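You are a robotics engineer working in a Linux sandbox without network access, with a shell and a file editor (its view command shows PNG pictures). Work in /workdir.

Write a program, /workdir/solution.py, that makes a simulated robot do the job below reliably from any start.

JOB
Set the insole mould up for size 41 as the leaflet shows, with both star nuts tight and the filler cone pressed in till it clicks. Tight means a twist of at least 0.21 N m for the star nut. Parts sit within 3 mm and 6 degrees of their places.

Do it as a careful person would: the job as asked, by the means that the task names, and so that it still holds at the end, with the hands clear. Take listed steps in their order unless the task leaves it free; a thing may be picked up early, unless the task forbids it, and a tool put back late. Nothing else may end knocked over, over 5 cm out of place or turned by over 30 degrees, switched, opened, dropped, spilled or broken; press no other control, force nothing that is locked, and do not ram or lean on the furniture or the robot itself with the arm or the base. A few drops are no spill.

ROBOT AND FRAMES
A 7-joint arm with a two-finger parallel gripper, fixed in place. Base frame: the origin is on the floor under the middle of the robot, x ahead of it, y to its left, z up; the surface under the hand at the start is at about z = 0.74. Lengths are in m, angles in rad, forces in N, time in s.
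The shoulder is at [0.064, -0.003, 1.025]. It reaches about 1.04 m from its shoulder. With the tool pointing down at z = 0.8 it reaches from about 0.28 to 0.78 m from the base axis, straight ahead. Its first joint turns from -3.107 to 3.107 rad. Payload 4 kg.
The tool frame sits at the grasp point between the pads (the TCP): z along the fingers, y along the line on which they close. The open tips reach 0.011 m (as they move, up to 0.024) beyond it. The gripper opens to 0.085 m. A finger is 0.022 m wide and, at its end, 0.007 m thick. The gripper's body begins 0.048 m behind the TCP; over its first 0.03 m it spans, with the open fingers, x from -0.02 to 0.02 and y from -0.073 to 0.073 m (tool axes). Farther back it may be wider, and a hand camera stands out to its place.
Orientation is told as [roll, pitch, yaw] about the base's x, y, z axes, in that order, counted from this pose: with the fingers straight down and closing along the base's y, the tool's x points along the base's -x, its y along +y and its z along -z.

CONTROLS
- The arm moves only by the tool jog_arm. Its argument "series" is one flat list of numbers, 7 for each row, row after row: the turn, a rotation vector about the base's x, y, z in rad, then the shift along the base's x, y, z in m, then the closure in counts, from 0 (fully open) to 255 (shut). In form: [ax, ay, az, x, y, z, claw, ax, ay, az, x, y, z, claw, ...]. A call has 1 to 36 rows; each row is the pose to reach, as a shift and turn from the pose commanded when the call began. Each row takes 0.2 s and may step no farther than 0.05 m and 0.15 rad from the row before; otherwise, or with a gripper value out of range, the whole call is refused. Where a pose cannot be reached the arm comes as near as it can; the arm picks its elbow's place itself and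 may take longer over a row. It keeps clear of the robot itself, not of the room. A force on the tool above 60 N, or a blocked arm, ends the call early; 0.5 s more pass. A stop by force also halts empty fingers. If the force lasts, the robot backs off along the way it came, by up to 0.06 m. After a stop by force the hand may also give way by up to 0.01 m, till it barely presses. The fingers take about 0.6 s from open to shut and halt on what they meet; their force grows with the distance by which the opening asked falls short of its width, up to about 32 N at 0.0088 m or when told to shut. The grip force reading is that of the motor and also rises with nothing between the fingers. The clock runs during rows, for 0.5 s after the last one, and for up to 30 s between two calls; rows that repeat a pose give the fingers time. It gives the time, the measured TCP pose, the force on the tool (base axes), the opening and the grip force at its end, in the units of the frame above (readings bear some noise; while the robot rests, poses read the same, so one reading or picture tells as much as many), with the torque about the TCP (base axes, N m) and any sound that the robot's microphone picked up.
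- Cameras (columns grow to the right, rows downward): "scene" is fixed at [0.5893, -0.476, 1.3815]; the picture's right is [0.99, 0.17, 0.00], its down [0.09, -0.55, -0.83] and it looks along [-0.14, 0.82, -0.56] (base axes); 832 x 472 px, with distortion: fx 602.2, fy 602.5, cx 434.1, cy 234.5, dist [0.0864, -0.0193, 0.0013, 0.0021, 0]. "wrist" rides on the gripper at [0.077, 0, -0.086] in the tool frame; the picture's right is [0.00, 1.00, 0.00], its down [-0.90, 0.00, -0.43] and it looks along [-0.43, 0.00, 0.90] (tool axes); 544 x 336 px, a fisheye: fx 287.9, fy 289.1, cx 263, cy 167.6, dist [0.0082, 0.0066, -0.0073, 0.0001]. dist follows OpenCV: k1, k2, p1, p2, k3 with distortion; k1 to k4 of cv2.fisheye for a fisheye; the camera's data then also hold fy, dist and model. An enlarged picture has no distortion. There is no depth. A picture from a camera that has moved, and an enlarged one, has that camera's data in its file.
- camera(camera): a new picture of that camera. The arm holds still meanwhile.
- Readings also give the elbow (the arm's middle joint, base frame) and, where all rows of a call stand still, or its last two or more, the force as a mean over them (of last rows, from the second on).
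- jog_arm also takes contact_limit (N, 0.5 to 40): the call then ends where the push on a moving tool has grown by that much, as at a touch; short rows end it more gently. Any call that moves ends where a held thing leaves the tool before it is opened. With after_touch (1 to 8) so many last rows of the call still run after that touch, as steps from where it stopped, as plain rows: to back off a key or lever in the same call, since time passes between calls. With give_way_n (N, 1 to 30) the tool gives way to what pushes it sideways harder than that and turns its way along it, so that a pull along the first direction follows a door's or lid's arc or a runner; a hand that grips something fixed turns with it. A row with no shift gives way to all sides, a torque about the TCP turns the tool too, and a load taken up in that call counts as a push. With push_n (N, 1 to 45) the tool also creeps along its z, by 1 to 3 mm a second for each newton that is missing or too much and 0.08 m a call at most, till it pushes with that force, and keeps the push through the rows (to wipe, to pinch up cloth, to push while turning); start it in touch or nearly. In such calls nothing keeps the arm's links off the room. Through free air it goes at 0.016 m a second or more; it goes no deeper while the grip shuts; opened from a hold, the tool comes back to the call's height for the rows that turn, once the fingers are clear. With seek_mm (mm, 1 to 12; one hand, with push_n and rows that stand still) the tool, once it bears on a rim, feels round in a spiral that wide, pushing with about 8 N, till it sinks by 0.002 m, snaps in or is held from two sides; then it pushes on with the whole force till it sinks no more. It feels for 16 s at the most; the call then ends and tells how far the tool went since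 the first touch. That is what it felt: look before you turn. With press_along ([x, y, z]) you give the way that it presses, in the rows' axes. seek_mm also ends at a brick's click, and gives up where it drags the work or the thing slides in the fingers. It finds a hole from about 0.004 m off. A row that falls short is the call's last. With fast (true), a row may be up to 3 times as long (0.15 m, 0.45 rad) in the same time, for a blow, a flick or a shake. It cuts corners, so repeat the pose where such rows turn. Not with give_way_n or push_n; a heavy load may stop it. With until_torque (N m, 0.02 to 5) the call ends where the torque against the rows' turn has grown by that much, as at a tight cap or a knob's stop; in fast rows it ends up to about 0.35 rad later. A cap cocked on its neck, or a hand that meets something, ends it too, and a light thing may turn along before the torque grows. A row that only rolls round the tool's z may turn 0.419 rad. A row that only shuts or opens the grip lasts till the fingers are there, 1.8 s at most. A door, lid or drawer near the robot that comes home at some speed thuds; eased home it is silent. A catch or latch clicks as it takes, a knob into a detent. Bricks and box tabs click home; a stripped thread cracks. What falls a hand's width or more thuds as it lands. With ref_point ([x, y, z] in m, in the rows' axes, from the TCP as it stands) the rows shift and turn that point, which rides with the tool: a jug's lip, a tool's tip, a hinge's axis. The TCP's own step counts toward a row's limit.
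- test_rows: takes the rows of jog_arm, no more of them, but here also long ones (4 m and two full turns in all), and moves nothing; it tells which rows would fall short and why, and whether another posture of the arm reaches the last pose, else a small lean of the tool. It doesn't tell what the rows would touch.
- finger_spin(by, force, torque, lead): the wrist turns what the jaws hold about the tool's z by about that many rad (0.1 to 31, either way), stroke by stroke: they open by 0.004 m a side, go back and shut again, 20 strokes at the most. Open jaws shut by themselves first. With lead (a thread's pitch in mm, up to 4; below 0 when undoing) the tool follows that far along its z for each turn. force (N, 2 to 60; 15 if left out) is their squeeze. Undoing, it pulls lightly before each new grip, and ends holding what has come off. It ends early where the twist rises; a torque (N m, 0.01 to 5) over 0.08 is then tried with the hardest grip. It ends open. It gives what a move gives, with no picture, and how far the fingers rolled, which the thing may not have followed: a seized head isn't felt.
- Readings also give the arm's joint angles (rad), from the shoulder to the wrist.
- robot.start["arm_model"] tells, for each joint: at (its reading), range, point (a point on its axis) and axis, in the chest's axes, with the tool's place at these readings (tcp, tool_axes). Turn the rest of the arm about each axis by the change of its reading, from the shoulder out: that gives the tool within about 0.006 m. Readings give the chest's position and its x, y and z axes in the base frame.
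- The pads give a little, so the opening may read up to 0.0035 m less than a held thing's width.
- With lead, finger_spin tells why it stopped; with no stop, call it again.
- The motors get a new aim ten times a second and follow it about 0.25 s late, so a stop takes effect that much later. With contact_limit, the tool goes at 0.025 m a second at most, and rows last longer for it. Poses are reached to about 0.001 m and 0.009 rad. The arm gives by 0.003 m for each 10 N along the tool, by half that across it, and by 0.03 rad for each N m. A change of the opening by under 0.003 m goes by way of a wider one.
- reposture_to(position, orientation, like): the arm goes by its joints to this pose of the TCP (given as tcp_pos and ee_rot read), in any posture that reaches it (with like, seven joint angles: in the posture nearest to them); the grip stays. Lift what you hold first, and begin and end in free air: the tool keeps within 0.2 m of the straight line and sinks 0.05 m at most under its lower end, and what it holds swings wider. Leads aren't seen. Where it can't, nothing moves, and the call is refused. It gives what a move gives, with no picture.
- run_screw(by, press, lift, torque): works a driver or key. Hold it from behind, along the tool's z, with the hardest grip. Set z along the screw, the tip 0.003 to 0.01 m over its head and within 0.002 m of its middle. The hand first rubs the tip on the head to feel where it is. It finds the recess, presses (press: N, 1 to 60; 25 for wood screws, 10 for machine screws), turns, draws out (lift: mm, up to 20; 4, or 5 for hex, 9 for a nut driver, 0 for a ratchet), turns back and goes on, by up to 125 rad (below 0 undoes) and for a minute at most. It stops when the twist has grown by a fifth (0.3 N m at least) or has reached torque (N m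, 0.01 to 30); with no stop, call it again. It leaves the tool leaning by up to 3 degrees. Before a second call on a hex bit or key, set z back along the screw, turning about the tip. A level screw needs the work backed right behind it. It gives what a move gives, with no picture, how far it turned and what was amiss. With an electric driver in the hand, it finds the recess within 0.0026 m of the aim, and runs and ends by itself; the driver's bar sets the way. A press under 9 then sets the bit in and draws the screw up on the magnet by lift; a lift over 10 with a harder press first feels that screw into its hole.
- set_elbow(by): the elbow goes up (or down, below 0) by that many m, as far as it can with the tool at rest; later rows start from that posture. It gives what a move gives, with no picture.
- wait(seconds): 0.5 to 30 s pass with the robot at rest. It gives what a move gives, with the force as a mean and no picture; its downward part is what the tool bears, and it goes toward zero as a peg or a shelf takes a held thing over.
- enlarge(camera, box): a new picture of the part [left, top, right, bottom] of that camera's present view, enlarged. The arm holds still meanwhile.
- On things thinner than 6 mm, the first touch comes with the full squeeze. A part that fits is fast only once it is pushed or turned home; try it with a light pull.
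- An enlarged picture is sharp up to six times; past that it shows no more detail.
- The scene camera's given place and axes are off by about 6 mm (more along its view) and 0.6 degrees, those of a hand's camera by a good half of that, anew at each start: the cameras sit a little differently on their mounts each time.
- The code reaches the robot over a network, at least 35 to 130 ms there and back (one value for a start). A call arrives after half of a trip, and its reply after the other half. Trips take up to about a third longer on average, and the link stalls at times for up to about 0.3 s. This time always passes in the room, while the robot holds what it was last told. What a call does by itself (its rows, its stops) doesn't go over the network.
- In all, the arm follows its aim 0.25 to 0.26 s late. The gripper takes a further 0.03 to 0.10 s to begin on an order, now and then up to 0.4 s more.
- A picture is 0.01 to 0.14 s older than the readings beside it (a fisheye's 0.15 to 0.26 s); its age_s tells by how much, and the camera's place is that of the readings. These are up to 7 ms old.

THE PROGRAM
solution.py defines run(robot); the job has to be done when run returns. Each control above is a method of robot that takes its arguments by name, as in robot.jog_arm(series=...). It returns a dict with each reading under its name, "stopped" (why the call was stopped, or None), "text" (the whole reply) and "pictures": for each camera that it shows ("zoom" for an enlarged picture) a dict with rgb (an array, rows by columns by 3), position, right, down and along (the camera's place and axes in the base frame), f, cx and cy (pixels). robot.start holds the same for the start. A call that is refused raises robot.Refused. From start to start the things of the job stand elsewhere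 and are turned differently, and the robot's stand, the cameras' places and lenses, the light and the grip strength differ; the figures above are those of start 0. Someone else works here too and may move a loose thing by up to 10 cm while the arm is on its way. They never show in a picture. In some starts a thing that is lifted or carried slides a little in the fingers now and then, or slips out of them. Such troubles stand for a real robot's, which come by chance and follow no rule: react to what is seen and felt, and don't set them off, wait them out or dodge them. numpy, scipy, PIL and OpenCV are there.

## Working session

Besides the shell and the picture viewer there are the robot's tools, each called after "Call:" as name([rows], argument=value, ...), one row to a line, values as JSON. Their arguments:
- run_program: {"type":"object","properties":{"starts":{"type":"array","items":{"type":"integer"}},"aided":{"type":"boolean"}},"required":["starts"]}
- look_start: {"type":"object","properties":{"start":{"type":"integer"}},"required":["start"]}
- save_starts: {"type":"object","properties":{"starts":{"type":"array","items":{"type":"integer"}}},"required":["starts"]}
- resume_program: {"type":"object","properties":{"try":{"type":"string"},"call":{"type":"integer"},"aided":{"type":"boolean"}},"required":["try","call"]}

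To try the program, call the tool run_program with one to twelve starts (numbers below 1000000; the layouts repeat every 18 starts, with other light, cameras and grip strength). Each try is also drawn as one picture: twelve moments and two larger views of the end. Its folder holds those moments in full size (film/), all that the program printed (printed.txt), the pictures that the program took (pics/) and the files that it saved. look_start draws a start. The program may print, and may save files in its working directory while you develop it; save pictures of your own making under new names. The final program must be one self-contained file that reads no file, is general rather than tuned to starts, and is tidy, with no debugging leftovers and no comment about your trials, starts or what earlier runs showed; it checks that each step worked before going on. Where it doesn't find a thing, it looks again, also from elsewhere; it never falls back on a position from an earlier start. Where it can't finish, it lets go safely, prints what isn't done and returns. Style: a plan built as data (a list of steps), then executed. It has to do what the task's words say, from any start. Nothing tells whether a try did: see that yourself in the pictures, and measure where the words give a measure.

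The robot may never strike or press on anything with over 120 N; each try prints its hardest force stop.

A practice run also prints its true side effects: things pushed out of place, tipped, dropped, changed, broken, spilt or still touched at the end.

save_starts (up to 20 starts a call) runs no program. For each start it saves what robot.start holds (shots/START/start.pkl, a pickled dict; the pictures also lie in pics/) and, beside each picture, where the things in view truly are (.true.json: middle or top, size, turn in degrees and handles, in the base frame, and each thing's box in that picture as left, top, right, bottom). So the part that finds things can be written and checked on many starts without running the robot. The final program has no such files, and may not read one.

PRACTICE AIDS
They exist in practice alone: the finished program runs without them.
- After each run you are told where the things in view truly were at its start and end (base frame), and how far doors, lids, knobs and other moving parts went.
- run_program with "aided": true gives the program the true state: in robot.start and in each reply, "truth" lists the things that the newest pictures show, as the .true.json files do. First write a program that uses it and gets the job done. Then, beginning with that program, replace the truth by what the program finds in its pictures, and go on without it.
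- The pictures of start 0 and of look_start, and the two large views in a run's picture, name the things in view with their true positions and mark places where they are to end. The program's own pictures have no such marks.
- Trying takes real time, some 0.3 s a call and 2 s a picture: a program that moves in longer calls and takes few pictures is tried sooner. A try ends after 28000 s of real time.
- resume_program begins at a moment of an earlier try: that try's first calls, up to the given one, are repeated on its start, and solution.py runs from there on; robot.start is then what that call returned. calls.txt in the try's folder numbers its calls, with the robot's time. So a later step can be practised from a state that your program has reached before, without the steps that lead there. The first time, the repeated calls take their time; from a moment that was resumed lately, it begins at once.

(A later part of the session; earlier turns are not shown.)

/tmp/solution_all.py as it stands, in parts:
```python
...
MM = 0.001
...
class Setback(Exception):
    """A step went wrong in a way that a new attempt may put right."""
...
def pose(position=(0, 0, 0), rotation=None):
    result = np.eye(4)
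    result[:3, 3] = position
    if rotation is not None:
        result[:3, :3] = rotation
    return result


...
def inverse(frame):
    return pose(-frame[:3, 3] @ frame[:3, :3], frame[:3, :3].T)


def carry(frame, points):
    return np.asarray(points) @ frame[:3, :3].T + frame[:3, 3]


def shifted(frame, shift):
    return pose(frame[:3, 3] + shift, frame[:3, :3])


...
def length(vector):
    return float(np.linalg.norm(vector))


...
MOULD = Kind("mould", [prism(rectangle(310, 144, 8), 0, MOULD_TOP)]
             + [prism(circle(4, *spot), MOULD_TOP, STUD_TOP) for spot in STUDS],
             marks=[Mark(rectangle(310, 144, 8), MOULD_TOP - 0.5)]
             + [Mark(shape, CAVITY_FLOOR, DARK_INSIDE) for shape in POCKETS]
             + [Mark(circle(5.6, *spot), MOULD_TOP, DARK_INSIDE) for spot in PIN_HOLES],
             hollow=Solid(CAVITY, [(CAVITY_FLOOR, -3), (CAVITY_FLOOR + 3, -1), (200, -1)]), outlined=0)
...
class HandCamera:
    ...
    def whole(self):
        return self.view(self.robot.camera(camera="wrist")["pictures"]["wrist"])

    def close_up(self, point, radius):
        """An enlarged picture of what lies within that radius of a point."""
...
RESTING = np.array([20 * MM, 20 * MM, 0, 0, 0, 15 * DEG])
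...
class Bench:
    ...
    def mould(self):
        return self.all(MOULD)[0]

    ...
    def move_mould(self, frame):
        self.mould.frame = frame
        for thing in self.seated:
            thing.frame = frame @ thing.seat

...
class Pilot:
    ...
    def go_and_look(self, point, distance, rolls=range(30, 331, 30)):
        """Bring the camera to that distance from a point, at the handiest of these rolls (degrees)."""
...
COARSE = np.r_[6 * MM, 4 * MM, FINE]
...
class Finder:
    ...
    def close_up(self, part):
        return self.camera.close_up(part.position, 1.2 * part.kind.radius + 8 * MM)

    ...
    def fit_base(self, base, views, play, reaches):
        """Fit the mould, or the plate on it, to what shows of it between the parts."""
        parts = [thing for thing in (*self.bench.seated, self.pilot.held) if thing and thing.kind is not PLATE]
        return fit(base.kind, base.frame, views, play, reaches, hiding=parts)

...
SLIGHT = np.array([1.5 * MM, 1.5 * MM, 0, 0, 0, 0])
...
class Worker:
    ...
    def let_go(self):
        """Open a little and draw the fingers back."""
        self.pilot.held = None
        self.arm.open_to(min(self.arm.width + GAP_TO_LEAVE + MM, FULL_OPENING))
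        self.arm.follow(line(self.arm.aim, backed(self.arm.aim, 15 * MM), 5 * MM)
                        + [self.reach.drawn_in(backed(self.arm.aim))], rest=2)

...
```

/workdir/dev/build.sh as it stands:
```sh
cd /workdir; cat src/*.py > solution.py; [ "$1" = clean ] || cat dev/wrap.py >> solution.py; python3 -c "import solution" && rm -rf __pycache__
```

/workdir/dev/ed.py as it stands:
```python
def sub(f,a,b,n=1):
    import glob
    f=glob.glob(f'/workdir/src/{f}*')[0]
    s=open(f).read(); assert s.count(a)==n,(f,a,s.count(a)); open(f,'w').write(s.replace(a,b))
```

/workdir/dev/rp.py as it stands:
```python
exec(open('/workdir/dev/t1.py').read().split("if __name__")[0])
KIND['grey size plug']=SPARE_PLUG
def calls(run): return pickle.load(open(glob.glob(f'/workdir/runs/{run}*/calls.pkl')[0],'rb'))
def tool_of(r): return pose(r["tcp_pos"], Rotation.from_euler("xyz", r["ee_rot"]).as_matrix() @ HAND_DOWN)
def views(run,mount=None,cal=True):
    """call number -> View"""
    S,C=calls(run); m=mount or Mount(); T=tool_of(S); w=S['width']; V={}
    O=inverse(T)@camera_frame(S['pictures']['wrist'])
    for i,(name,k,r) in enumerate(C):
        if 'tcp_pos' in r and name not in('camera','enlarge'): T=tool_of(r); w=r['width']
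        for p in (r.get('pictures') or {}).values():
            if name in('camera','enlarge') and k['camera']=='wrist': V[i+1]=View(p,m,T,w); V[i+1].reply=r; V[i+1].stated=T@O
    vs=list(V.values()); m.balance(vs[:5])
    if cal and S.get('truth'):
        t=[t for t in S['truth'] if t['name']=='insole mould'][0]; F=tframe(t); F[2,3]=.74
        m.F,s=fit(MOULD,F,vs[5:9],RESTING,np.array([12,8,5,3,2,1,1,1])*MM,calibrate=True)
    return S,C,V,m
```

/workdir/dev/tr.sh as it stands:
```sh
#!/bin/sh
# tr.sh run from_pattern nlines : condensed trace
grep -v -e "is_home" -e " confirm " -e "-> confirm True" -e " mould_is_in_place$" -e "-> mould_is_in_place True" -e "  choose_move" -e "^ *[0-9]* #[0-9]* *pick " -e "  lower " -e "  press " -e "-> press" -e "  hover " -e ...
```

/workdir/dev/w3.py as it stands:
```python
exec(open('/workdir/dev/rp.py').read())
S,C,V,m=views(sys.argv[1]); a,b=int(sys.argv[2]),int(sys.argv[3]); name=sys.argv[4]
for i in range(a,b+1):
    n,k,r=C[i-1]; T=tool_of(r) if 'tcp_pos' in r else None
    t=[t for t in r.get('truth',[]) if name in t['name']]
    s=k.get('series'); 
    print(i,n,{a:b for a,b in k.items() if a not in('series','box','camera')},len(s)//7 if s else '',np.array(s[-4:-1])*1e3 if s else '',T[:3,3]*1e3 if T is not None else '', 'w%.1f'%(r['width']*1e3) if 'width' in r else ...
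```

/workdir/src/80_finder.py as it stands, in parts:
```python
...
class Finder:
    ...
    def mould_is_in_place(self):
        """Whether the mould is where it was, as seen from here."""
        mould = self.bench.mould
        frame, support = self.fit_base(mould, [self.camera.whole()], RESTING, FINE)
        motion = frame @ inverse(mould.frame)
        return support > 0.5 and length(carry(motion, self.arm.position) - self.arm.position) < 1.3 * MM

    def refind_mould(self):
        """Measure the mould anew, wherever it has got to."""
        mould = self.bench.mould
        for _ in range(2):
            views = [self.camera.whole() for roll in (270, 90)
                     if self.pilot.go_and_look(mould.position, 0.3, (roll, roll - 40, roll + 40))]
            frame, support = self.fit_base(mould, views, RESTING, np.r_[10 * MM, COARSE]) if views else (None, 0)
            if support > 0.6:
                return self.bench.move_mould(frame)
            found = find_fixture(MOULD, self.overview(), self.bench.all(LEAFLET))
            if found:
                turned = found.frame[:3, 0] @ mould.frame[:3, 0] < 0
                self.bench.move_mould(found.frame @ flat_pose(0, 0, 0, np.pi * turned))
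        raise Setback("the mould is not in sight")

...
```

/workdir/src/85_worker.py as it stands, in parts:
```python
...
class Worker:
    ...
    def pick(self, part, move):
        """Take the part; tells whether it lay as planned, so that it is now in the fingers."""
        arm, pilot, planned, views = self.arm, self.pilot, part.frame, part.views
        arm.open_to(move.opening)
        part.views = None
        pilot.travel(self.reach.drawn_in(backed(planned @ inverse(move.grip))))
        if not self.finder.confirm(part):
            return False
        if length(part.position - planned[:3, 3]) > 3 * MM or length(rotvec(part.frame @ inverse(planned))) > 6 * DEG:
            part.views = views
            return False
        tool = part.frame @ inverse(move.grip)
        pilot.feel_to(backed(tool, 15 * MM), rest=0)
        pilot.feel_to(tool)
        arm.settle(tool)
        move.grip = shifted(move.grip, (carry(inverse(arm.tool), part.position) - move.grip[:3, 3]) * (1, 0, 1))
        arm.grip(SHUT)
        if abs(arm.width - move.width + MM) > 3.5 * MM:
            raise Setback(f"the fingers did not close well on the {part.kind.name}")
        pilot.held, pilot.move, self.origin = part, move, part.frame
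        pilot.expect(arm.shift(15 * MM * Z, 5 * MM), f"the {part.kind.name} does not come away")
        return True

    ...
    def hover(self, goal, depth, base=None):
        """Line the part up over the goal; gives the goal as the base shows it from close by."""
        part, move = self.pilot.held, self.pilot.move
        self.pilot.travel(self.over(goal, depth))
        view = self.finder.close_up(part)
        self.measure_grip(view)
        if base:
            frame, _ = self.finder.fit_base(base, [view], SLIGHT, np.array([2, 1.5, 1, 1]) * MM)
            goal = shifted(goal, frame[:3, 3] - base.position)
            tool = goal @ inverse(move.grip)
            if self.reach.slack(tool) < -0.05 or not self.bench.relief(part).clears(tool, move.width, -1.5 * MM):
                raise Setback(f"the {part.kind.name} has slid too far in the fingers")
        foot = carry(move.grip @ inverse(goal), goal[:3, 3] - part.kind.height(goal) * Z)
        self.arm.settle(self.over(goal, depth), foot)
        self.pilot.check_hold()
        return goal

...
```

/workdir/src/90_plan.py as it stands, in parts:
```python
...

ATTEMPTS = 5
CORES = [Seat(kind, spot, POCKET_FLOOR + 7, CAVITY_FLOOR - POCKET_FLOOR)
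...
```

```bash
cd /workdir && dev/tr.sh 019_start60 0 165 | grep -v "examine\|fixture"
```

```text
 0 #0 survey
 34 #24 fit calibrate mould s0.83 d [-0.5 -5.4 -0. ] [ 0. 0. -0.7] err[ -0.1 -0.4 -27. ] y-56 t0
 34 #24 mount [-3.9 2.4 -5.4] [ 0.1 -0.3 -0.2] (421.9 459.6 740.0 y-55.9 t0.0)
 42 #26 recognise size plug 41 1 q0.76 (536.3 83.3 765.0 y135.5 t180.0) err[0.3 0.3 0. ] y-45 t0
 52 #30 recognise size plug 41 3 q0.80 (536.1 83.4 765.0 y-45.0 t0.0) err[0.1 0.4 0. ] y-45 t0
 54 #32 recognise filler cone 1 q0.96 (458.4 84.8 764.5 y-0.2 t0.0) err[ 0.4 -0.2 0.5] y-51 t0
 56 #34 recognise size plug 43 1 q0.88 (493.6 126.0 765.0 y135.6 t0.0) err[-0.4 0. 0. ] y-45 t0
 59 #36 recognise guide pin 1 q0.75 (673.6 235.8 767.5 y0.1 t0.0) err[-0.4 0.8 0.5] y135 t0
 62 #38 recognise ball core 1 q0.78 (511.4 207.4 765.0 y135.0 t0.0) err[0.4 0.4 0. ] y-45 t0
 64 #40 recognise guide pin 1 q0.74 (603.0 306.4 767.5 y-0.5 t0.0) err[-0. 0.4 0.5] y135 t0
 66 #42 recognise arch core 1 q0.74 (620.2 371.7 750.5 y131.6 t90.0) err[-0.8 1.7 0.5] y132 t90
 70 #44 recognise heel core 1 q0.95 (339.5 270.4 747.0 y-0.5 t0.0) err[0.5 0.4 0. ] y-115 t0
 72 #46 recognise toe core 1 q0.80 (236.2 359.1 747.0 y0.3 t0.0) err[0.2 0.1 0. ] y56 t0
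 75 #48 recognise star nut 1 q0.85 (294.7 635.4 758.5 y26.4 t0.0) err[-0.3 -0.6 0.5] y26 t0
 79 #50 recognise star nut 1 q0.81 (151.8 567.1 758.5 y5.6 t0.0) err[-0.2 0.1 0.5] y126 t0
 82 #52 recognise clear plate 1 q0.60 (114.4 679.1 783.0 y43.0 t0.0) err[-0.6 0.1 0. ] y43 t0
 93 #56 recognise clear plate 3 q0.78 (114.6 679.8 780.7 y43.1 t0.1) err[-0.4 0.8 -2.3] y43 t0
 93 #56 place arch core
 93 #56 -> choose_move [Move(c3.19 w14 lean>53 goal(656.0 32.0 751.9 y-168.4 t40.0)) False]
 113 #64 settle 2 [-0.1 0.5 -0.1] [ 1.5 1.4 -5.7] w27.3
 114 #65 PRINT setback: the fingers did not close well on the arch core
 114 #65 free_hand
 117 #67 place arch core
 117 #67 locate arch core(621.3 370.5 750.5 y131.8 t90.0)
 121 #70 recognise arch core 1 q0.87 (623.7 372.0 750.5 y125.9 t90.0) err[-0.3 0. 0.5] y126 t90
 131 #74 recognise arch core 3 q0.81 (623.9 371.8 750.5 y125.9 t90.0) err[-0.1 -0.2 0.5] y126 t90
 131 #74 -> choose_move [Move(c2.98 w14 lean>51 goal(656.0 32.0 751.9 y155.9 t40.0)) False]
 142 #81 settle 1 [0.2 0. 0.5] [ 2.4 -0.7 -1. ] w26.7
 143 #82 PRINT setback: the fingers did not close well on the arch core
 143 #82 free_hand
 147 #84 place arch core
 147 #84 locate arch core(623.9 371.8 750.5 y125.8 t90.0)
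 152 #88 recognise arch core 1 q0.78 (626.0 375.9 750.5 y129.5 t90.0) err[-1. 1.9 0.5] y130 t90
 164 #93 recognise arch core 3 q0.83 (627.3 373.9 750.5 y130.0 t90.0) err[ 0.3 -0.1 0.5] y130 t90
 164 #93 -> choose_move [Move(c2.99 w14 lean>51 goal(656.0 32.0 751.9 y160.0 t40.0)) False]
 180 #102 settle 3 [-0. -0.1 0.5] [ 4.3 -2.8 0.8] w27.9
 181 #103 PRINT setback: the fingers did not close well on the arch core
 181 #103 free_hand
 184 #105 place arch core
 184 #105 locate arch core(627.2 374.1 750.5 y129.7 t90.0)
 190 #109 recognise arch core 1 q0.93 (632.4 378.6 750.5 y135.0 t90.0) err[-0.6 0.6 0.5] y135 t90
 200 #113 recognise arch core 3 q0.88 (632.6 378.3 750.5 y134.9 t90.0) err[-0.4 0.3 0.5] y135 t90
 200 #113 -> choose_move [Move(c2.19 w14 lean>50 goal(656.0 32.0 751.9 y164.9 t40.0)) False]
 216 #123 settle 4 [ 0.4 0. -0.3] [ 1.4 -1.4 -0.6] w27.3
 219 #125 put_down (656.0 32.0 751.9 y164.9 t40.0)
 228 #128 GRIP [-0.9 0. 4. ] [ -0. -14.2 0.1] err[ 0.5 0.3 -0.6] y162 t38
 230 #129 settle 1 [-0.2 -0.3 0.4] [-4.1 -1.1 -1.2] w13.9
 233 #130 * jog_arm {'contact_limit': 2} stopped in row 11 [657.8 5.1 772.9] F [0.1, -0.6, -0.1] w13.9
 233 #130 -> lower 0.0057
 236 #132 locate arch core(657.0 30.2 752.5 y165.0 t40.2)
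 240 #135 recognise arch core 1 q0.83 (656.3 25.8 747.0 y175.6 t0.0) err[ 0.3 -0.2 0. ] y176 t0
 250 #139 recognise arch core 3 q0.87 (656.4 25.9 747.0 y175.8 t0.0) err[ 0.4 -0.1 0. ] y176 t0
 250 #139 -> choose_move [Move(c0.67 w21 lean>0 goal(396.5 490.7 761.0 y-55.9 t0.0)) True]
 260 #145 settle 1 [ 0.2 -0. 0.1] [-2.9 2.2 -2.2] w34.3
 262 #147 insert arch core
 269 #149 fit mould_is_in_place mould s0.69 d [ 0.1 -0.3 0. ] [0. 0. 0.1] err[ -0. -0.7 -27. ] y-56 t0
 272 #152 GRIP [ 0.4 -0. 0. ] [ 0. -0. 0.1] err[-0.4 -0. -0.1] y-56 t0
 272 #152 fit hover mould s1.00 d [ 0.1 -0. -0. ] [ 0. 0. -0.] err[ -0.1 -0.4 -27. ] y-56 t0
 278 #156 settle 4 [-1. -0.3 -1.3] [-0. -0. -0.] w20.9
 281 #157 * jog_arm {'contact_limit': 3} stopped in row 14 [396.2 491.2 785.5] F [1.4, 1.2, 0.9] w20.9
 281 #157 -> lower 0.0005
 281 #157 -> insert (395.9 491.4 761.0 y-55.9 t0.0)
 284 #160 fit sits arch core s1.00 d [ 0.4 -0.6 0. ] [-0. -0. -0.1] err[ 0.4 -0.2 -0. ] y-56 t0
 284 #160 place heel core
 284 #160 -> choose_move [Move(c1.49 w28 lean>15 goal(368.0 539.1 761.0 y-40.9 t0.0)) True]
```

```bash
cd /workdir && ls runs/019_start60/o0[4-9]*.jpg runs/019_start60/o1[0-3]*.jpg | tr '\n' ' '; python3 dev/w3.py 019_start60 60 67 arch; python3 dev/w3.py 019_start60 120 126 arch; sed -n 40,58p runs/019_start60/trace.txt | cut -c1-180
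```

```text
runs/019_start60/o040_8.jpg runs/019_start60/o042_9.jpg runs/019_start60/o044_10.jpg runs/019_start60/o046_11.jpg runs/019_start60/o048_12.jpg runs/019_start60/o050_13.jpg runs/019_start60/o052_14.jpg runs/019_start60/o056_15.jpg runs/019_start60/o060_16.jpg runs/019_start60/o070_17.jpg runs/019_start60/o074_18.jpg runs/019_start60/o078_19.jpg runs/019_start60/o088_20.jpg runs/019_start60/o093_21.jpg runs/019_start60/o097_22.jpg runs/019_start60/o109_23.jpg runs/019_start60/o113_24.jpg runs/019_start60/o117_25.jpg runs/019_start60/o128_26.jpg runs/019_start60/o135_27.jpg runs/019_start60/o139_28.jpg 60 enlarge {}     None None [([0.621, 0.37, 0.75], 90, 132.0)] 
61 jog_arm {'contact_limit': 6} 3 [  5.58  -6.34 -18.79] [606.1 388.1 794.4] w27.3 [-0.1, -0.5, 0.3] 108.6 [([0.621, 0.37, 0.75], 90, 132.0)] [ 6.93  1.14 49.72]
62 jog_arm {'contact_limit': 6} 4 [  3.42  -3.82 -14.1 ] [609.7 383.3 780.7] w27.6 [-1.5, 0.3, 2.2] 110.2 [([0.621, 0.37, 0.75], 90, 132.0)] [ 5.96  0.5  34.8 ]
63 jog_arm {} 3 [0.14 0.06 1.55] [610.5 382.8 781.4] w27.3 [-0.3, -0.8, 0.4] 111.5 [([0.621, 0.37, 0.75], 90, 132.0)] [ 4.66  0.62 35.18]
64 jog_arm {} 3 [-0.66  0.56  0.85] [609.7 383.9 782.2] w27.3 [0.0, -0.4, 0.4] 112.7 [([0.621, 0.37, 0.75], 90, 132.0)] [ 5.88  0.75 36.37]
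65 jog_arm {} 1 [0. 0. 0.] [609.7 384.7 784. ] w0.0 [0.4, 0.8, 2.3] 113.8 [([0.625, 0.374, 0.75], 90, 127.0)] [ 5.51 -4.22 38.16]
66 jog_arm {} 1 [0. 0. 0.] [608.9 384.  783.8] w6.0 [-1.2, -1.3, 4.2] 115.1 [([0.624, 0.372, 0.75], 90, 126.0)] [ 6.44 -3.21 38.24]
67 jog_arm {} 6 [-7.98  8.92 32.89] [601.7 391.5 814.9] w6.6 [1.0, 1.0, -1.1] 116.9 [([0.624, 0.372, 0.75], 90, 126.0)] [ 5.77 -3.5  71.02]
120 jog_arm {} 3 [-0.51 -0.51 -1.17] [632.  378.5 779.2] w27.3 [-0.3, 0.5, -0.8] 212.8 [([0.633, 0.378, 0.75], 90, 135.0)] [-0.97  0.42 29.2 ]
121 jog_arm {} 3 [ 0.79 -0.51 -0.07] [633.4 377.4 779.7] w27.3 [0.8, -0.2, -0.6] 214.0 [([0.633, 0.378, 0.75], 90, 135.0)] [ 0.71  0.08 29.7 ]
122 jog_arm {} 3 [-0.61  0.59 -0.57] [632.9 377.3 778.4] w27.3 [0.6, -0.1, 0.5] 215.3 [([0.633, 0.378, 0.75], 90, 135.0)] [ 0.43  0.51 28.4 ]
123 jog_arm {} 3 [-0.11  0.69  0.73] [633.2 378.  778.8] w27.3 [-0.4, 0.3, -0.2] 216.5 [([0.633, 0.378, 0.75], 90, 135.0)] [ 0.14 -0.2  28.8 ]
124 jog_arm {} 1 [0. 0. 0.] [633.2 378.  778.8] w13.9 [0.5, -0.1, -0.2] 217.6 [([0.633, 0.379, 0.751], 90, 135.0)] [ 0.85  0.51 27.8 ]
125 jog_arm {} 4 [ 0.  0. 15.] [632.4 378.9 794.5] w13.9 [0.4, 0.8, 0.7] 219.0 [([0.632, 0.379, 0.766], 90, 135.0)] [ 0.35 -0.33 28.5 ]
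126 jog_arm {} 21 [  17.83 -366.99   52.91] [650.3  13.  845.7] w13.9 [0.3, 0.0, -0.7] 223.9 [([0.657, 0.037, 0.826], 38, 162.0)] [-0.34  0.85 31.75]
  75 #48  examine star nut(152.5 567.5 756.0 y0.0 t0.0) [152.5 567.5 756. ]
  79 #50   recognise star nut 1 q0.81 (151.8 567.1 758.5 y5.6 t0.0) err[-0.2  0.1  0.5] y126 t0
  79 #50   -> examine True
  79 #50  examine clear plate(114.0 682.0 780.0 y0.0 t0.0) [114. 682. 780.]
  82 #52   recognise clear plate 1 q0.60 (114.4 679.1 783.0 y43.0 t0.0) err[-0.6  0.1  0. ] y43 t0
  93 #56   recognise clear plate 3 q0.78 (114.6 679.8 780.7 y43.1 t0.1) err[-0.4  0.8 -2.3] y43 t0
  93 #56   -> examine True
  93 #56 place arch core
  93 #56  is_home arch core(620.2 371.7 750.5 y131.6 t90.0) arch core
  93 #56   -> is_home False
  93 #56  choose_move arch core(620.2 371.7 750.5 y131.6 t90.0) arch core True
  93 #56   -> choose_move [Move(c3.19 w14 lean>53 goal(656.0 32.0 751.9 y-168.4 t40.0)) False]
  93 #56  pick arch core(620.2 371.7 750.5 y131.6 t90.0) Move(c3.19 w14 lean>53 goal(656.0 32.0 751.9 y-168.4 t40.0))
 107 #59   confirm arch core(620.2 371.7 750.5 y131.6 t90.0)
 107 #60    fit confirm arch core s0.96 d [ 1.1 -1.2 -0. ] [-0.  -0.   0.2] err[0.3 0.5 0.5] y132 t90
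 107 #60    -> confirm True
 113 #64   settle 2 [-0.1  0.5 -0.1] [ 1.5  1.4 -5.7] w27.3
 114 #65 PRINT setback: the fingers did not close well on the arch core
 114 #65 free_hand
```

```bash
cd /workdir && python3 dev/mont.py dev/v/a.png 3 420 runs/019_start60/o042_9.jpg runs/019_start60/o060_16.jpg runs/019_start60/o074_18.jpg runs/019_start60/o097_22.jpg runs/019_start60/o117_25.jpg runs/019_start60/o128_26.jpg; cat dev/mont.py | head -20; ls dev/v/a.png
```

```text
import sys,cv2,numpy as np,glob
# mont.py out cols size files...
out,cols,size=sys.argv[1],int(sys.argv[2]),int(sys.argv[3]); fs=sys.argv[4:]
ims=[]
for f in fs:
    i=cv2.imread(f); s=size/i.shape[1]; i=cv2.resize(i,None,fx=s,fy=s,interpolation=cv2.INTER_AREA if s<1 else cv2.INTER_CUBIC)
    lab='/'.join(f.replace('/pics','').replace('.png','').split('/')[-2:])
    cv2.putText(i,lab,(3,12),0,.4,(0,255,255),1); ims.append(i)
rows=[]
for k in range(0,len(ims),cols):
    r=ims[k:k+cols]; H=max(i.shape[0] for i in r)
    r=[cv2.copyMakeBorder(i,0,H-i.shape[0],0,size-i.shape[1],0) for i in r]
    r+= [np.zeros((H,size,3),np.uint8)]*(cols-len(r))
    rows.append(np.hstack(r))
cv2.imwrite(out,np.vstack(rows))
dev/v/a.png
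```

View /workdir/dev/v/a.png

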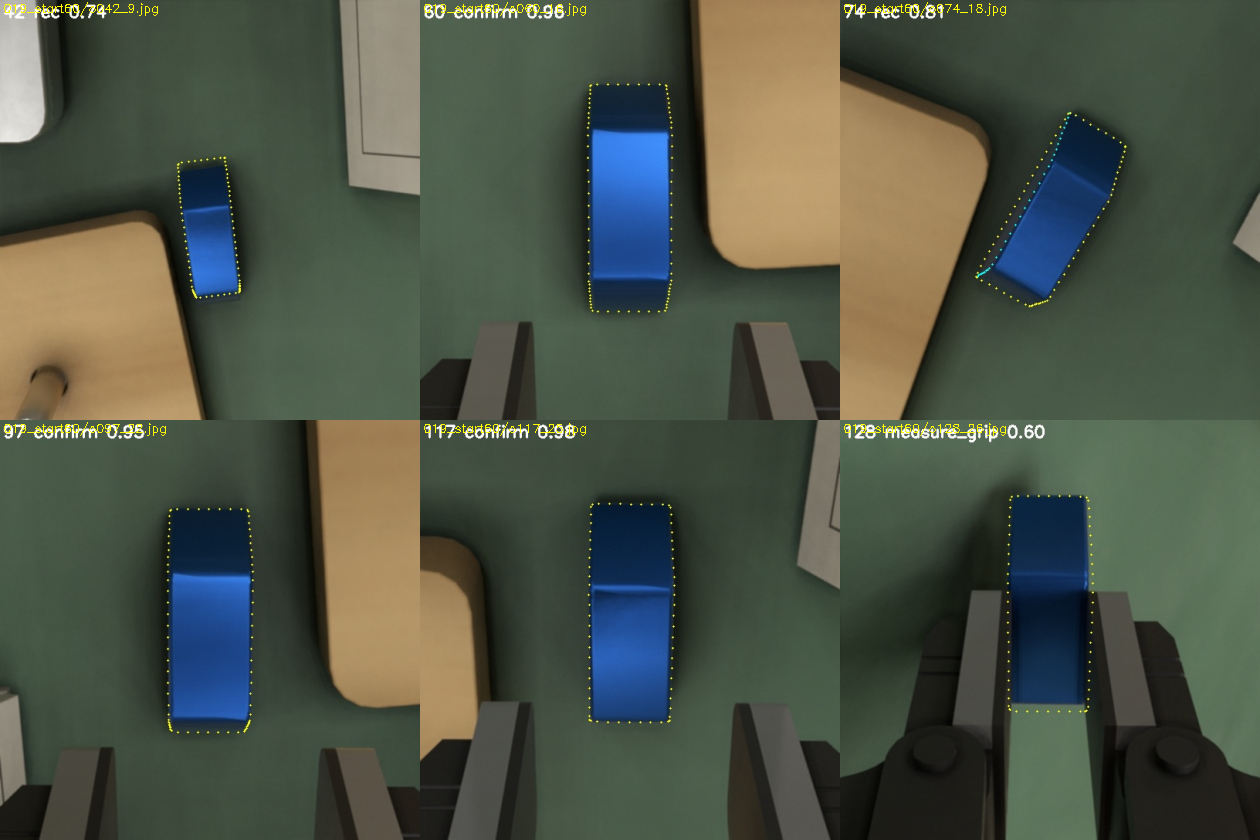

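```bash
cd /workdir && dev/tr.sh 019_start60 200 290 | grep -v "settle\|mould_is\|fit hover"; grep -c "" runs/019_start*/trace.txt; grep -h "refind_mould$\|feel_for\|sits False\|confirm False\|pick False\|examine False" runs/019_start*/trace.txt | cut -c1-100
```

```text
 353 #202 -> lower -0.0009
 353 #202 -> insert (428.7 445.8 761.0 y-55.9 t0.0)
 356 #205 fit sits size plug 41 s0.99 d [-0.8 0.8 0. ] [-0. -0. -0.1] err[-0.1 0.6 -0. ] y-56 t0
 356 #205 place toe core
 356 #205 -> choose_move [Move(c0.99 w17 lean>0 goal(486.0 377.5 761.0 y4.1 t0.0)) True]
 372 #216 insert toe core
 375 #217 * jog_arm {} stopped in row 11: the held thing left the tool; the commanded pose is now the measured on [376.2 383.3 840.3] F [1.2, -1.1, -0.8] w0.1
 375 #217 PRINT setback: the toe core left the fingers
 375 #217 free_hand
 378 #219 place toe core
 378 #219 locate toe core(376.2 383.3 750.0 y0.7 t0.2)
 380 #220 examine toe core(376.2 383.3 750.0 y0.7 t0.2) [376.2 383.3 750. ] 0.0280
 381 #222 recognise toe core 1 q0.15 (391.7 389.3 777.5 y34.3 t90.0) err[118.7 -22.7 28.5] y2 t90
 381 #222 -> examine False
 384 #224 examine toe core(376.2 383.3 750.0 y0.7 t0.2) [272.5 412.5 756. ] 0.0280
 386 #226 recognise toe core 1 q0.82 (273.8 412.2 748.5 y92.2 t90.0) err[ 0.8 0.2 -0.5] y2 t90
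 395 #230 recognise toe core 3 q0.72 (273.5 412.3 748.5 y91.2 t90.0) err[ 0.5 0.3 -0.5] y2 t90
 395 #230 -> choose_move [Move(c1.95 w17 lean>35 goal(252.0 444.0 750.1 y121.2 t30.0)) False]
 410 #239 put_down (252.0 444.0 750.1 y121.2 t30.0)
 417 #242 GRIP [-0.3 0. 0. ] [ 0. -0. 0.1] err[-0.3 0.4 -0.5] y89 t30
 425 #247 * jog_arm {'contact_limit': 2} stopped in row 11 [258. 432.2 767.3] F [0.4, 0.0, 1.3] w16.7
 425 #247 -> lower 0.0046
 428 #249 locate toe core(251.2 443.4 749.7 y121.4 t30.2)
 429 #250 examine toe core(251.2 443.4 749.7 y121.4 t30.2) [251.2 443.4 749.7] 0.0280
 432 #252 recognise toe core 1 q0.82 (254.8 436.5 747.0 y0.0 t0.0) err[-0.2 -0.5 0. ] y91 t0
 441 #256 recognise toe core 3 q0.78 (254.9 436.6 747.0 y-1.5 t0.0) err[-0.1 -0.4 0. ] y91 t0
 441 #256 -> choose_move [Move(c0.99 w17 lean>0 goal(486.0 377.5 761.0 y-25.9 t0.0)) True]
 456 #265 insert toe core
 463 #270 GRIP [-0.3 -0.1 0. ] [-0. -0. 0.] err[-0. -0.5 -0.5] y62 t0
 470 #274 * jog_arm {'contact_limit': 3} stopped in row 13 [486.1 377.7 786.1] F [1.2, 0.9, -0.7] w17.0
 470 #274 -> lower 0.0011
 472 #275 * jog_arm {'contact_limit': 3} stopped in row 4s [486.1 377.5 785.1] F [-0.2, 0.2, 0.6] w17.0
 472 #275 -> lower 0.0001
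 472 #275 -> insert (486.2 377.4 761.0 y-25.9 t0.0)
 475 #278 fit sits toe core s0.98 d [-0.3 0.1 0. ] [-0. -0. 0.2] err[-0.1 0.5 -0. ] y62 t0
 475 #278 place ball core
 475 #278 -> choose_move [Move(c0.55 w20 lean>0 goal(455.8 411.3 761.0 y124.1 t0.0)) True]
 487 #286 insert ball core
runs/019_start55/trace.txt:463
runs/019_start56/trace.txt:512
runs/019_start60/trace.txt:568
runs/019_start63/trace.txt:440
 372 #231   refind_mould
 864 #312   refind_mould
 116 #71    -> examine False
 358 #229   refind_mould
 930 #369   feel_for_way_in
 381 #222    -> examine False
 360 #233   refind_mould
```

```bash
cd /workdir && grep -h "fit mould_is_in_place\|fit refind\|fit hover" runs/019_start*/trace.txt | sed 's/  */ /g' | awk '{$1="";$2="";$3="";print}' | sed 's/-27. \] y.*//; s/\[ *-\?0\. -\?0\. [-0-9. ]*\] err/ err/' | sort -k1,1 -s | paste - - | cut -c1-200; grep -h "GRIP" runs/019_start*/trace.txt | sed 's/  */ /g' | cut -d' ' -f4- | paste - - | cut -c1-200
```

```text
   hover mould s1.00 d [-0.1 -0.2 0. ]  err[ -0.2 -0.5 	   hover mould s0.80 d [ 0.4 -0.1 0. ]  err[ 0.2 -0.4 
   hover mould s1.00 d [-0. -0.1 -0. ]  err[ -0.2 -0.3 	   hover mould s0.45 d [ 0.1 -0.2 0. ]  err[ -0.1 -0.5 
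   hover mould s0.64 d [ 0.2 -0.1 0. ]  err[ 0.1 -0.3 	   hover mould s0.96 d [ 0.3 -0.1 0. ]  err[ 0.2 -0.4 
   hover mould s0.99 d [ 0.5 0. -0. ]  err[ 0.3 -0.2 	   hover mould s0.99 d [-0.3 0.3 0. ]  err[ -0.4 0. 
   hover mould s0.40 d [ 0.7 -0.8 -0. ]  err[ -0.1 -0.5 	   hover mould s0.30 d [ 0.3 -0.3 -0. ]  err[ -0.5 -0.1 
   hover clear plate s0.95 d [-0.6 1.4 -0. ]  err[-1.2 2. 0. ] y-138 t0	   hover mould s1.00 d [-0. 0.1 -0. ]  err[ -0.5 0.4 
   hover mould s1.00 d [-0.4 -0.5 -0. ]  err[ -0.8 -0.3 	   hover mould s0.85 d [-0.1 -0.6 -0. ]  err[ -0.5 -0.4 
   hover mould s0.60 d [-0.3 0.1 0. ]  err[ -0.7 0.3 	   hover mould s0.40 d [0.3 0.4 0. ]  err[ -0.2 0.7 
   hover mould s0.66 d [-0.1 -0. 0. ]  err[ -0.5 0.2 	   hover mould s0.90 d [-0.5 -1.1 0. ]  err[ -1. -0.9 
   hover mould s0.88 d [ 0.5 0.5 -0. ]  err[ 0.1 1. 	   hover mould s1.00 d [ 0.2 0.3 -0. ]  err[ -0.3 0.8 
   hover mould s0.40 d [0. 0.1 0. ]  err[ -0.4 0.6 	   hover mould s0.35 d [-0.4 -0.6 0. ]  err[ 0.2 -0.1 
   hover clear plate s0.44 d [-0.8 1.2 -0. ]  err[0.6 0.8 0. ] y-32 t0	   hover clear plate s0.39 d [-0.7 1.3 -0. ]  err[0.7 0.9 0. ] y-32 t0
   hover mould s1.00 d [ 0.1 -0. -0. ]  err[ -0.1 -0.4 	   hover mould s1.00 d [-0.3 -0.4 0. ]  err[ -0.4 -0.8 
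   hover mould s1.00 d [ 0.4 -0.2 0. ]  err[ 0.2 -0.6 	   hover mould s0.45 d [ 0.2 -0.1 0. ]  err[ 0.1 -0.5 
   hover mould s0.50 d [ 0.1 -0.1 -0. ]  err[ -0. -0.4 	   hover mould s0.95 d [-0.4 -0.4 -0. ]  err[ -0.5 -0.8 
   hover mould s0.98 d [-0. 0.3 -0. ]  err[ -0.1 -0.1 	   hover mould s0.99 d [-0.1 0.6 -0. ]  err[ -0.2 0.2 
   hover mould s0.35 d [0.1 0. 0. ]  err[ -0.1 -0.3 	   hover mould s0.30 d [-0.5 -0.3 0. ]  err[ -0.6 -0.7 
   hover clear plate s0.49 d [-0.2 0.1 0. ]  err[ 0.3 0. -0. ] y-55 t0	   hover mould s1.00 d [0. 0.3 0. ]  err[ -0. 0.1 
   hover mould s0.50 d [-0.3 0.3 0. ]  err[ -0.3 0.1 	   hover mould s0.75 d [0. 0.1 0. ]  err[ -0. -0. -27.] y-46 t0
   hover mould s1.00 d [-0.3 0.1 0. ]  err[ -0.3 -0. 	   hover mould s0.65 d [-0.3 0. 0. ]  err[ -0.3 -0.1 
   hover mould s1.00 d [-0.2 0.3 -0. ]  err[ -0.2 0.1 	   hover mould s1.00 d [-0.2 0.2 -0. ]  err[ -0.2 0. 
   hover mould s0.99 d [0.6 1.1 0. ]  err[ -0.2 0.5 	   hover mould s0.40 d [ 0.7 0.6 -0. ]  err[ -0.1 0. 
   hover mould s0.25 d [ 0.2 0.2 -0. ]  err[ -0.5 -0.4 	   hover clear plate s0.73 d [-0.2 0.8 0. ]  err[0.7 0.6 0. ] y-46 t0
   mould_is_in_place mould s0.88 d [0. 0.4 0. ]  err[ -0.1 0.2 	   mould_is_in_place mould s0.97 d [-0.1 0.1 0. ]  err[ -0.2 -0.2 
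   mould_is_in_place mould s0.80 d [-0.1 0.2 0. ]  err[ -0.2 -0.1 	   mould_is_in_place mould s0.96 d [-0.2 0.3 0. ]  err[ -0.3 0. 
   mould_is_in_place mould s0.89 d [0. 0.2 0. ]  err[ -0.1 -0.1 	   mould_is_in_place mould s1.00 d [-1.2 0.4 -0. ]  err[ -1.4 0.1 
   mould_is_in_place mould s1.00 d [-0.3 0.2 0. ]  err[ -0.5 -0.1 	   mould_is_in_place mould s0.97 d [-1.2 0.1 -0. ]  err[ -1.3 -0.2 
   mould_is_in_place mould s0.98 d [-2.1 -1.3 0. ]  err[ -2.2 -1.6 	   mould_is_in_place mould s0.96 d [ 0.9 0.2 -0. ]  err[ 0. 0.4 
   mould_is_in_place mould s1.00 d [ 1.1 -1.3 -0. ]  err[ 0.2 -1. 	   mould_is_in_place mould s0.76 d [ 0.5 -0.1 0. ]  err[ 0.1 0.2 
   mould_is_in_place mould s0.90 d [ 0.1 -0.8 0. ]  err[ -0.3 -0.5 	   mould_is_in_place mould s0.92 d [-0. -0.9 0. ]  err[ -0.4 -0.7 
   mould_is_in_place mould s0.83 d [-0.1 0.3 0. ]  err[ -0.5 0.6 	   mould_is_in_place mould s0.88 d [0.4 0.2 0. ]  err[ -0.1 0.4 
   mould_is_in_place mould s0.87 d [0.3 0.3 0. ]  err[ -0.1 0.5 	   mould_is_in_place mould s0.97 d [-0.4 -0.9 0. ]  err[ -0.8 -0.6 
   mould_is_in_place mould s1.00 d [0.4 1.3 0. ]  err[ 0. 1.5 	   mould_is_in_place mould s0.93 d [ 0.7 0.1 -0. ]  err[ 0.3 0.6 
   mould_is_in_place mould s1.00 d [0.1 0.1 0. ]  err[ -0.4 0.6 	   mould_is_in_place mould s0.99 d [-0. -0.2 0. ]  err[ 0.5 0.3 
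   mould_is_in_place mould s0.97 d [0.6 0.9 0. ]  err[ 1.2 1.4 	   mould_is_in_place mould s0.97 d [0.3 1.2 0. ]  err[ 0.9 1.7 
   mould_is_in_place mould s0.69 d [ 0.1 -0.3 0. ]  err[ -0. -0.7 	   mould_is_in_place mould s0.76 d [-0.3 0.2 0. ]  err[ -0.4 -0.2 
   mould_is_in_place mould s0.72 d [-0.1 0.1 0. ]  err[ -0.2 -0.3 	   mould_is_in_place mould s0.79 d [ 0.3 -0.4 0. ]  err[ 0.2 -0.8 
   mould_is_in_place mould s0.82 d [0.1 0.4 0. ]  err[ -0. 0.1 	   mould_is_in_place mould s0.80 d [-0.3 0.2 0. ]  err[ -0.4 -0.2 
   mould_is_in_place mould s0.93 d [ 0.1 0.3 -0. ]  err[ 0. -0. -27.] y-56 t0	   mould_is_in_place mould s1.00 d [ 0. 0.8 -0. ]  err[ -0.1 0.4 
   mould_is_in_place mould s1.00 d [-0.1 0.6 0. ]  err[ -0.2 0.3 	   mould_is_in_place mould s0.94 d [ 0.5 0.5 -0. ]  err[ 0.4 0.1 
   mould_is_in_place mould s1.00 d [0.3 0.2 0. ]  err[ 0.2 -0.2 	   mould_is_in_place mould s0.70 d [ 0.6 -0.3 0. ]  err[ 0.6 -0.4 
   mould_is_in_place mould s0.84 d [-0.3 0.7 0. ]  err[ -0.3 0.5 	   mould_is_in_place mould s0.81 d [0.5 0. 0. ]  err[ 0.4 -0.1 
   mould_is_in_place mould s0.98 d [ 0.3 -0.1 -0. ]  err[ 0.3 -0.3 	   mould_is_in_place mould s0.83 d [-0.1 0.1 0. ]  err[ -0.1 -0.1 
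   mould_is_in_place mould s0.87 d [-0.1 0.5 0. ]  err[ -0.1 0.3 	   mould_is_in_place mould s0.93 d [-0.1 0.5 -0. ]  err[ -0.1 0.3 
   mould_is_in_place mould s0.95 d [-2.2 2.5 -0. ]  err[ -2.3 2.3 	   mould_is_in_place mould s0.98 d [0. 1.2 0. ]  err[ -0.8 0.6 
   mould_is_in_place mould s1.00 d [1. 0.6 0. ]  err[ 0.2 -0. 	   mould_is_in_place mould s0.99 d [0.7 0.4 0. ]  err[ -0.1 -0.2 
   refind_mould mould s0.99 d [-0.7 0.6 0. ]  err[ -0.9 0.3 	   refind_mould mould s0.99 d [0.3 0. 0. ]  err[ -0.6 0.3 
   refind_mould mould s0.92 d [-0. 0.3 0. ]  err[ -0.5 0.5 	   refind_mould mould s0.96 d [-0.8 -0.5 0. ]  err[ -0.8 -0.6 
GRIP [-0.2 -0.2 0. ] [-0. 0. 0.1] err[ 0.4 0.1 -0. ] y-138 t0	GRIP [-0.6 0. -0. ] [-0. -0. -0.] err[ 1. -0.8 -1.2] y93 t0
GRIP [-0.1 -0. 0. ] [ 0. 0. -0.1] err[ 0.1 -0.6 0.3] y-137 t0	GRIP [-0.1 0. 0. ] [-0. 0. 0.] err[ 0.1 -0.7 -0.1] y6 t0
GRIP [0.3 0. 0. ] [ 0. -0. -0.] err[ 0.1 -0. 0.4] y43 t0	GRIP [-0.4 0.1 0. ] [ 0. -0. -0.] err[ 0.3 0. -0.5] y133 t0
GRIP [-0.1 0. 0. ] [-0. -0. -0.] err[ 0. 0.1 -0.3] y133 t0	GRIP [-0.8 -0.2 -0. ] [ 0. 0. -0.2] err[-0.8 -0.9 -1. ] y-137 t1
GRIP [-0.3 -0. 0. ] [-0. 0. -0.] err[-0.6 -0.2 0.5] y42 t0	GRIP [-0.3 0.1 0. ] [ 0. 0. -0.1] err[ 0.1 0.4 -0.4] y-138 t1
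GRIP [-0.8 0. -1.1] [0. 1.9 0.1] err[-0.4 0.1 0.4] y-51 t2	GRIP [0. 0.1 0. ] [ 0. 0. -0.1] err[0.5 0.3 0.4] y-32 t0
GRIP [ 0.4 -0.1 0. ] [ 0. -0. 0.] err[-0.5 -0.7 0.5] y-57 t1	GRIP [ 0. -0.1 0. ] [ 0. -0. 0.] err[-0.2 -0.5 0.1] y-57 t1
GRIP [ 0.1 -0. 0. ] [ 0. 0. -0.2] err[-0.7 -0.1 0.1] y-32 t0	GRIP [ 0.4 -0. 0. ] [-0. -0. 0.] err[-0.3 -0.3 -0.8] y-133 t1
GRIP [-0.2 -0.1 0. ] [-0. 0. 0.2] err[-0.3 0.3 0.1] y-33 t0	GRIP [-0.2 0. -0. ] [0. 0. 0.] err[-0.3 -0.3 -0.5] y132 t0
GRIP [-0.6 -0. -0. ] [-0. 0. -0.] err[ 0.1 -0.5 -0.2] y133 t0	GRIP [ 0.1 -0.1 -0. ] [ 0. 0. -0.1] err[-0.5 -0.2 -1.4] y-32 t0
GRIP [-0.6 -0. 0. ] [-0. 0. 0.3] err[ 0.3 0.8 -0.2] y-92 t1	GRIP [ 0.1 -0.1 0. ] [-0. 0. -0.1] err[-0.1 -0.3 -0.1] y-153 t1
GRIP [ 0.2 -0.1 0. ] [-0. 0. -0.1] err[-0.4 -0.3 0.2] y50 t0	GRIP [-0.3 -0. -0. ] [-0. -0. 0.] err[-0. 0.4 -0.5] y49 t0
GRIP [-0.9 0. 4. ] [ -0. -14.2 0.1] err[ 0.5 0.3 -0.6] y162 t38	GRIP [ 0.4 -0. 0. ] [ 0. -0. 0.1] err[-0.4 -0. -0.1] y-56 t0
GRIP [-0.4 0. 0. ] [0. 0. 0.] err[-0.2 0.1 -0.1] y-156 t0	GRIP [-1. 0. 3.6] [ 0. -2. -0.] err[ 0.8 -0.6 -1.5] y-56 t0
GRIP [-0.3 0. 0. ] [ 0. -0. 0.1] err[-0.3 0.4 -0.5] y89 t30	GRIP [-0.3 -0.1 0. ] [-0. -0. 0.] err[-0. -0.5 -0.5] y62 t0
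GRIP [-0.2 -0. 0. ] [0. 0. 0.1] err[0.1 0.4 0.3] y-56 t0	GRIP [ 0.3 -0. -0. ] [-0. 0. 0.] err[0.1 0.3 0.2] y141 t0
GRIP [ 0.3 -0. -0. ] [-0. 0. 0.] err[0.2 0.6 0.3] y136 t1	GRIP [ 1.6 -0.2 -1.1] [0.5 1. 0.6] err[ 0.2 -0.5 -1.9] y-55 t0
GRIP [ 0.1 -0. 0. ] [-0. 0. 0.1] err[-0.4 0.2 -0.1] y5 t2	GRIP [-0.9 0. -0. ] [ 0. -0. 0.1] err[-0.9 -0.6 -1.7] y124 t0
[-0.1 -0. 0. ] [-0. -0. 0.] err[-0.7 0.3 0.2] y-47 t0	GRIP [0. 0.1 0. ] [ 0. 0. -0.1] err[ 0.2 -0.1 0.8] y-46 t0
GRIP [0.2 0. 0. ] [-0. -0. 0.] err[0.1 0.5 0.1] y140 t1	GRIP [-0.9 0. 0. ] [ 0. 0. -0.] err[0. 0.3 0.1] y-46 t0
GRIP [-0.5 0. 0. ] [ 0. -0. 0.] err[-0.6 0.5 0. ] y168 t0	GRIP [-1. -0. 0.] [ 0. 0. -0.1] err[0. 0.1 0.9] y-46 t0
GRIP [ 0.7 0. -0. ] [ 0. -0. 0.] err[ 0.1 0.2 -0.4] y136 t0	GRIP [ 0.4 0. -0. ] [0. 0. 0.] err[0.3 0. 0.3] y140 t0
GRIP [ 0.5 -0.2 -0. ] [0. 0. 0.] err[ 1.2 -0.7 -0. ] y-46 t1	GRIP [0.2 0.1 0. ] [0. 0. 0.] err[-0.3 -0.2 0.1] y74 t0
GRIP [0.3 0. 0. ] [0. 0. 0.1] err[ 0.3 0.2 -0.1] y134 t0	GRIP [ 0. -0. -0.] [-0. -0. 0.] err[-0.4 -0.4 -0.3] y3 t0
```

```bash
cd /workdir && dev/tr.sh 019_start56 350 375 | grep -v "settle"; python3 dev/mont.py dev/v/a.png 3 420 $(for r in 55 56 60 63; do n=$(grep "fit hover clear" runs/019_start$r/trace.txt | head -1 | sed 's/.*#\([0-9]*\).*/\1/'); ls runs/019_start$r/o${n}_*.jpg | sort -t_ -k3 -n | tail -1; done) $(ls runs/019_start56/o*.jpg | tail -2)
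```

```text
 906 #353 insert filler cone
 911 #355 fit mould_is_in_place mould s0.97 d [0.6 0.9 0. ] [-0. -0. -0.] err[ 1.2 1.4 -27. ] y-32 t0
 914 #358 GRIP [ 0.2 -0.1 0. ] [-0. 0. -0.1] err[-0.4 -0.3 0.2] y50 t0
 914 #358 fit hover clear plate s0.44 d [-0.8 1.2 -0. ] [0. 0. 0.] err[0.6 0.8 0. ] y-32 t0
 918 #360 * jog_arm {'contact_limit': 3} stopped in row 10 [543.6 464.5 835.1] F [-0.3, 0.2, 1.3] w38.2
 918 #360 -> lower 0.0097
 919 #361 * jog_arm {'contact_limit': 3} stopped in row 4s [542.2 464.1 835.2] F [-0.3, -1.1, 0.6] w38.2
 919 #361 -> lower 0.0098
 921 #363 fit mould_is_in_place mould s0.97 d [0.3 1.2 0. ] [-0. -0. -0.] err[ 0.9 1.7 -27. ] y-32 t0
 924 #366 GRIP [-0.3 -0. -0. ] [-0. -0. 0.] err[-0. 0.4 -0.5] y49 t0
 924 #366 fit hover clear plate s0.39 d [-0.7 1.3 -0. ] [0. 0. 0.] err[0.7 0.9 0. ] y-32 t0
 928 #368 * jog_arm {'contact_limit': 3} stopped in row 12 [543.7 464.4 834.9] F [-0.1, 0.1, 0.4] w38.2
 928 #368 -> lower 0.0086
 930 #369 * jog_arm {'contact_limit': 3} stopped in row 4s [543.3 463.7 835.1] F [-0.8, -0.8, 0.5] w38.2
 930 #369 -> lower 0.0088
 930 #369 feel_for_way_in
 936 #370 * jog_arm {'push_n': 8, 'seek_mm': 4, 'press_along': [0, 0, -1]} stopped in row 3: it sank and bears again, or is held from two sides; the commanded pose i the tool went since the first touc
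 938 #371 * jog_arm {'contact_limit': 3} stopped in row 3s [544.7 461. 826.1] F [0.9, 0.8, 0.4] w38.2
 938 #371 -> lower -0.0001
 938 #371 -> insert (549.3 462.2 794.5 y-2.2 t0.0)
 940 #374 fit sits filler cone s1.00 d [-0. -0.1 0. ] [-0. 0. 0.2] err[ 0.3 0.1 -0.5] y50 t0
 940 #374 click filler cone
 940 #374 PRINT done: the mould is set up for size 41
```

View /workdir/dev/v/a.png

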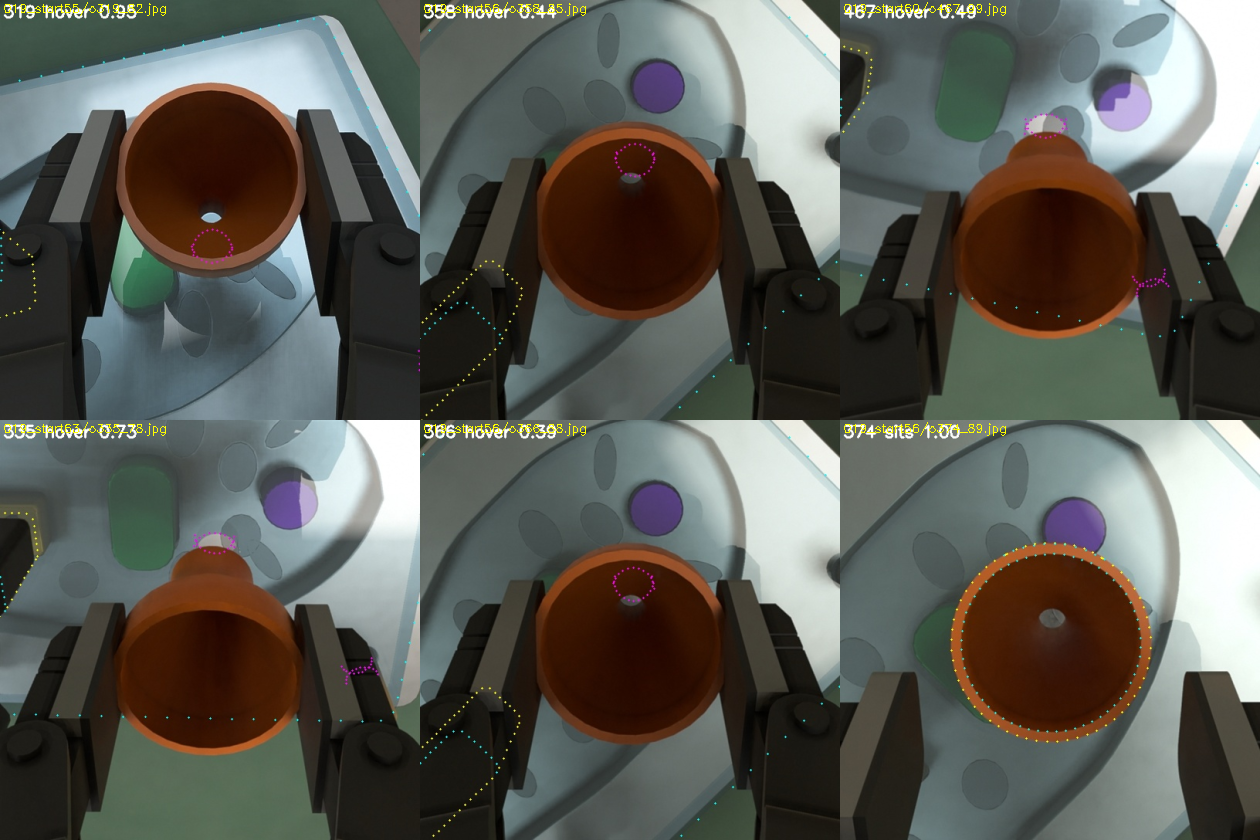

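```bash
cd /workdir && python3 - <<'E'
exec(open('/workdir/dev/ed.py').read())
sub('85','''            frame, _ = self.finder.fit_base(base, [view], SLIGHT, np.array([2, 1.5, 1, 1]) * MM)
            goal = shifted(goal, frame[:3, 3] - base.position)
''','''            frame, _ = self.finder.fit_base(base, [view], SLIGHT, np.array([2, 1.5, 1, 1]) * MM)
            spot = carry(frame @ inverse(self.bench.mould.frame), goal[:3, 3])
            goal = pose((*spot[:2], goal[2, 3]), goal[:3, :3])
''')
sub('85','''        if abs(arm.width - move.width + MM) > 3.5 * MM:
            raise Setback(f"the fingers did not close well on the {part.kind.name}")
''','''        if abs(arm.width - move.width + MM) > 3.5 * MM:
            self.let_go()
            return False
''')
sub('85','''        """Take the part; tells whether it lay as planned, so that it is now in the fingers."""''','''        """Take the part; tells whether all went as planned, so that it is now in the fingers."""''')
sub('80','''        motion = frame @ inverse(mould.frame)
        return support > 0.5 and length(carry(motion, self.arm.position) - self.arm.position) < 1.3 * MM
''','''        motion = frame @ inverse(mould.frame)
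        return support > 0.5 and length(carry(motion, self.arm.position) - self.arm.position) < 1.5 * MM
''')
sub('80','''            views = [self.camera.whole() for roll in (270, 90)
                     if self.pilot.go_and_look(mould.position, 0.3, (roll, roll - 40, roll + 40))]
            frame, support = self.fit_base(mould, views, RESTING, np.r_[10 * MM, COARSE]) if views else (None, 0)
            if support > 0.6:
                return self.bench.move_mould(frame)
''','''            views = [self.camera.close_up(mould.position, 0.16) for roll in (270, 90)
                     if self.pilot.go_and_look(mould.position, 0.3, (roll, roll - 40, roll + 40))]
            frame, support = self.fit_base(mould, views, RESTING, np.r_[10 * MM, COARSE]) if views else (None, 0)
            if support > 0.6:
                if np.linalg.norm(carry(frame, MOULD.skin) - mould.skin, axis=1).max() > 1.2 * MM:
                    self.bench.move_mould(frame)
                return
''')
sub('90','ATTEMPTS = 5','ATTEMPTS = 6')
E
sh dev/build.sh; rm -f runs/018_*/calls.pkl
```

```text
(no output)
```

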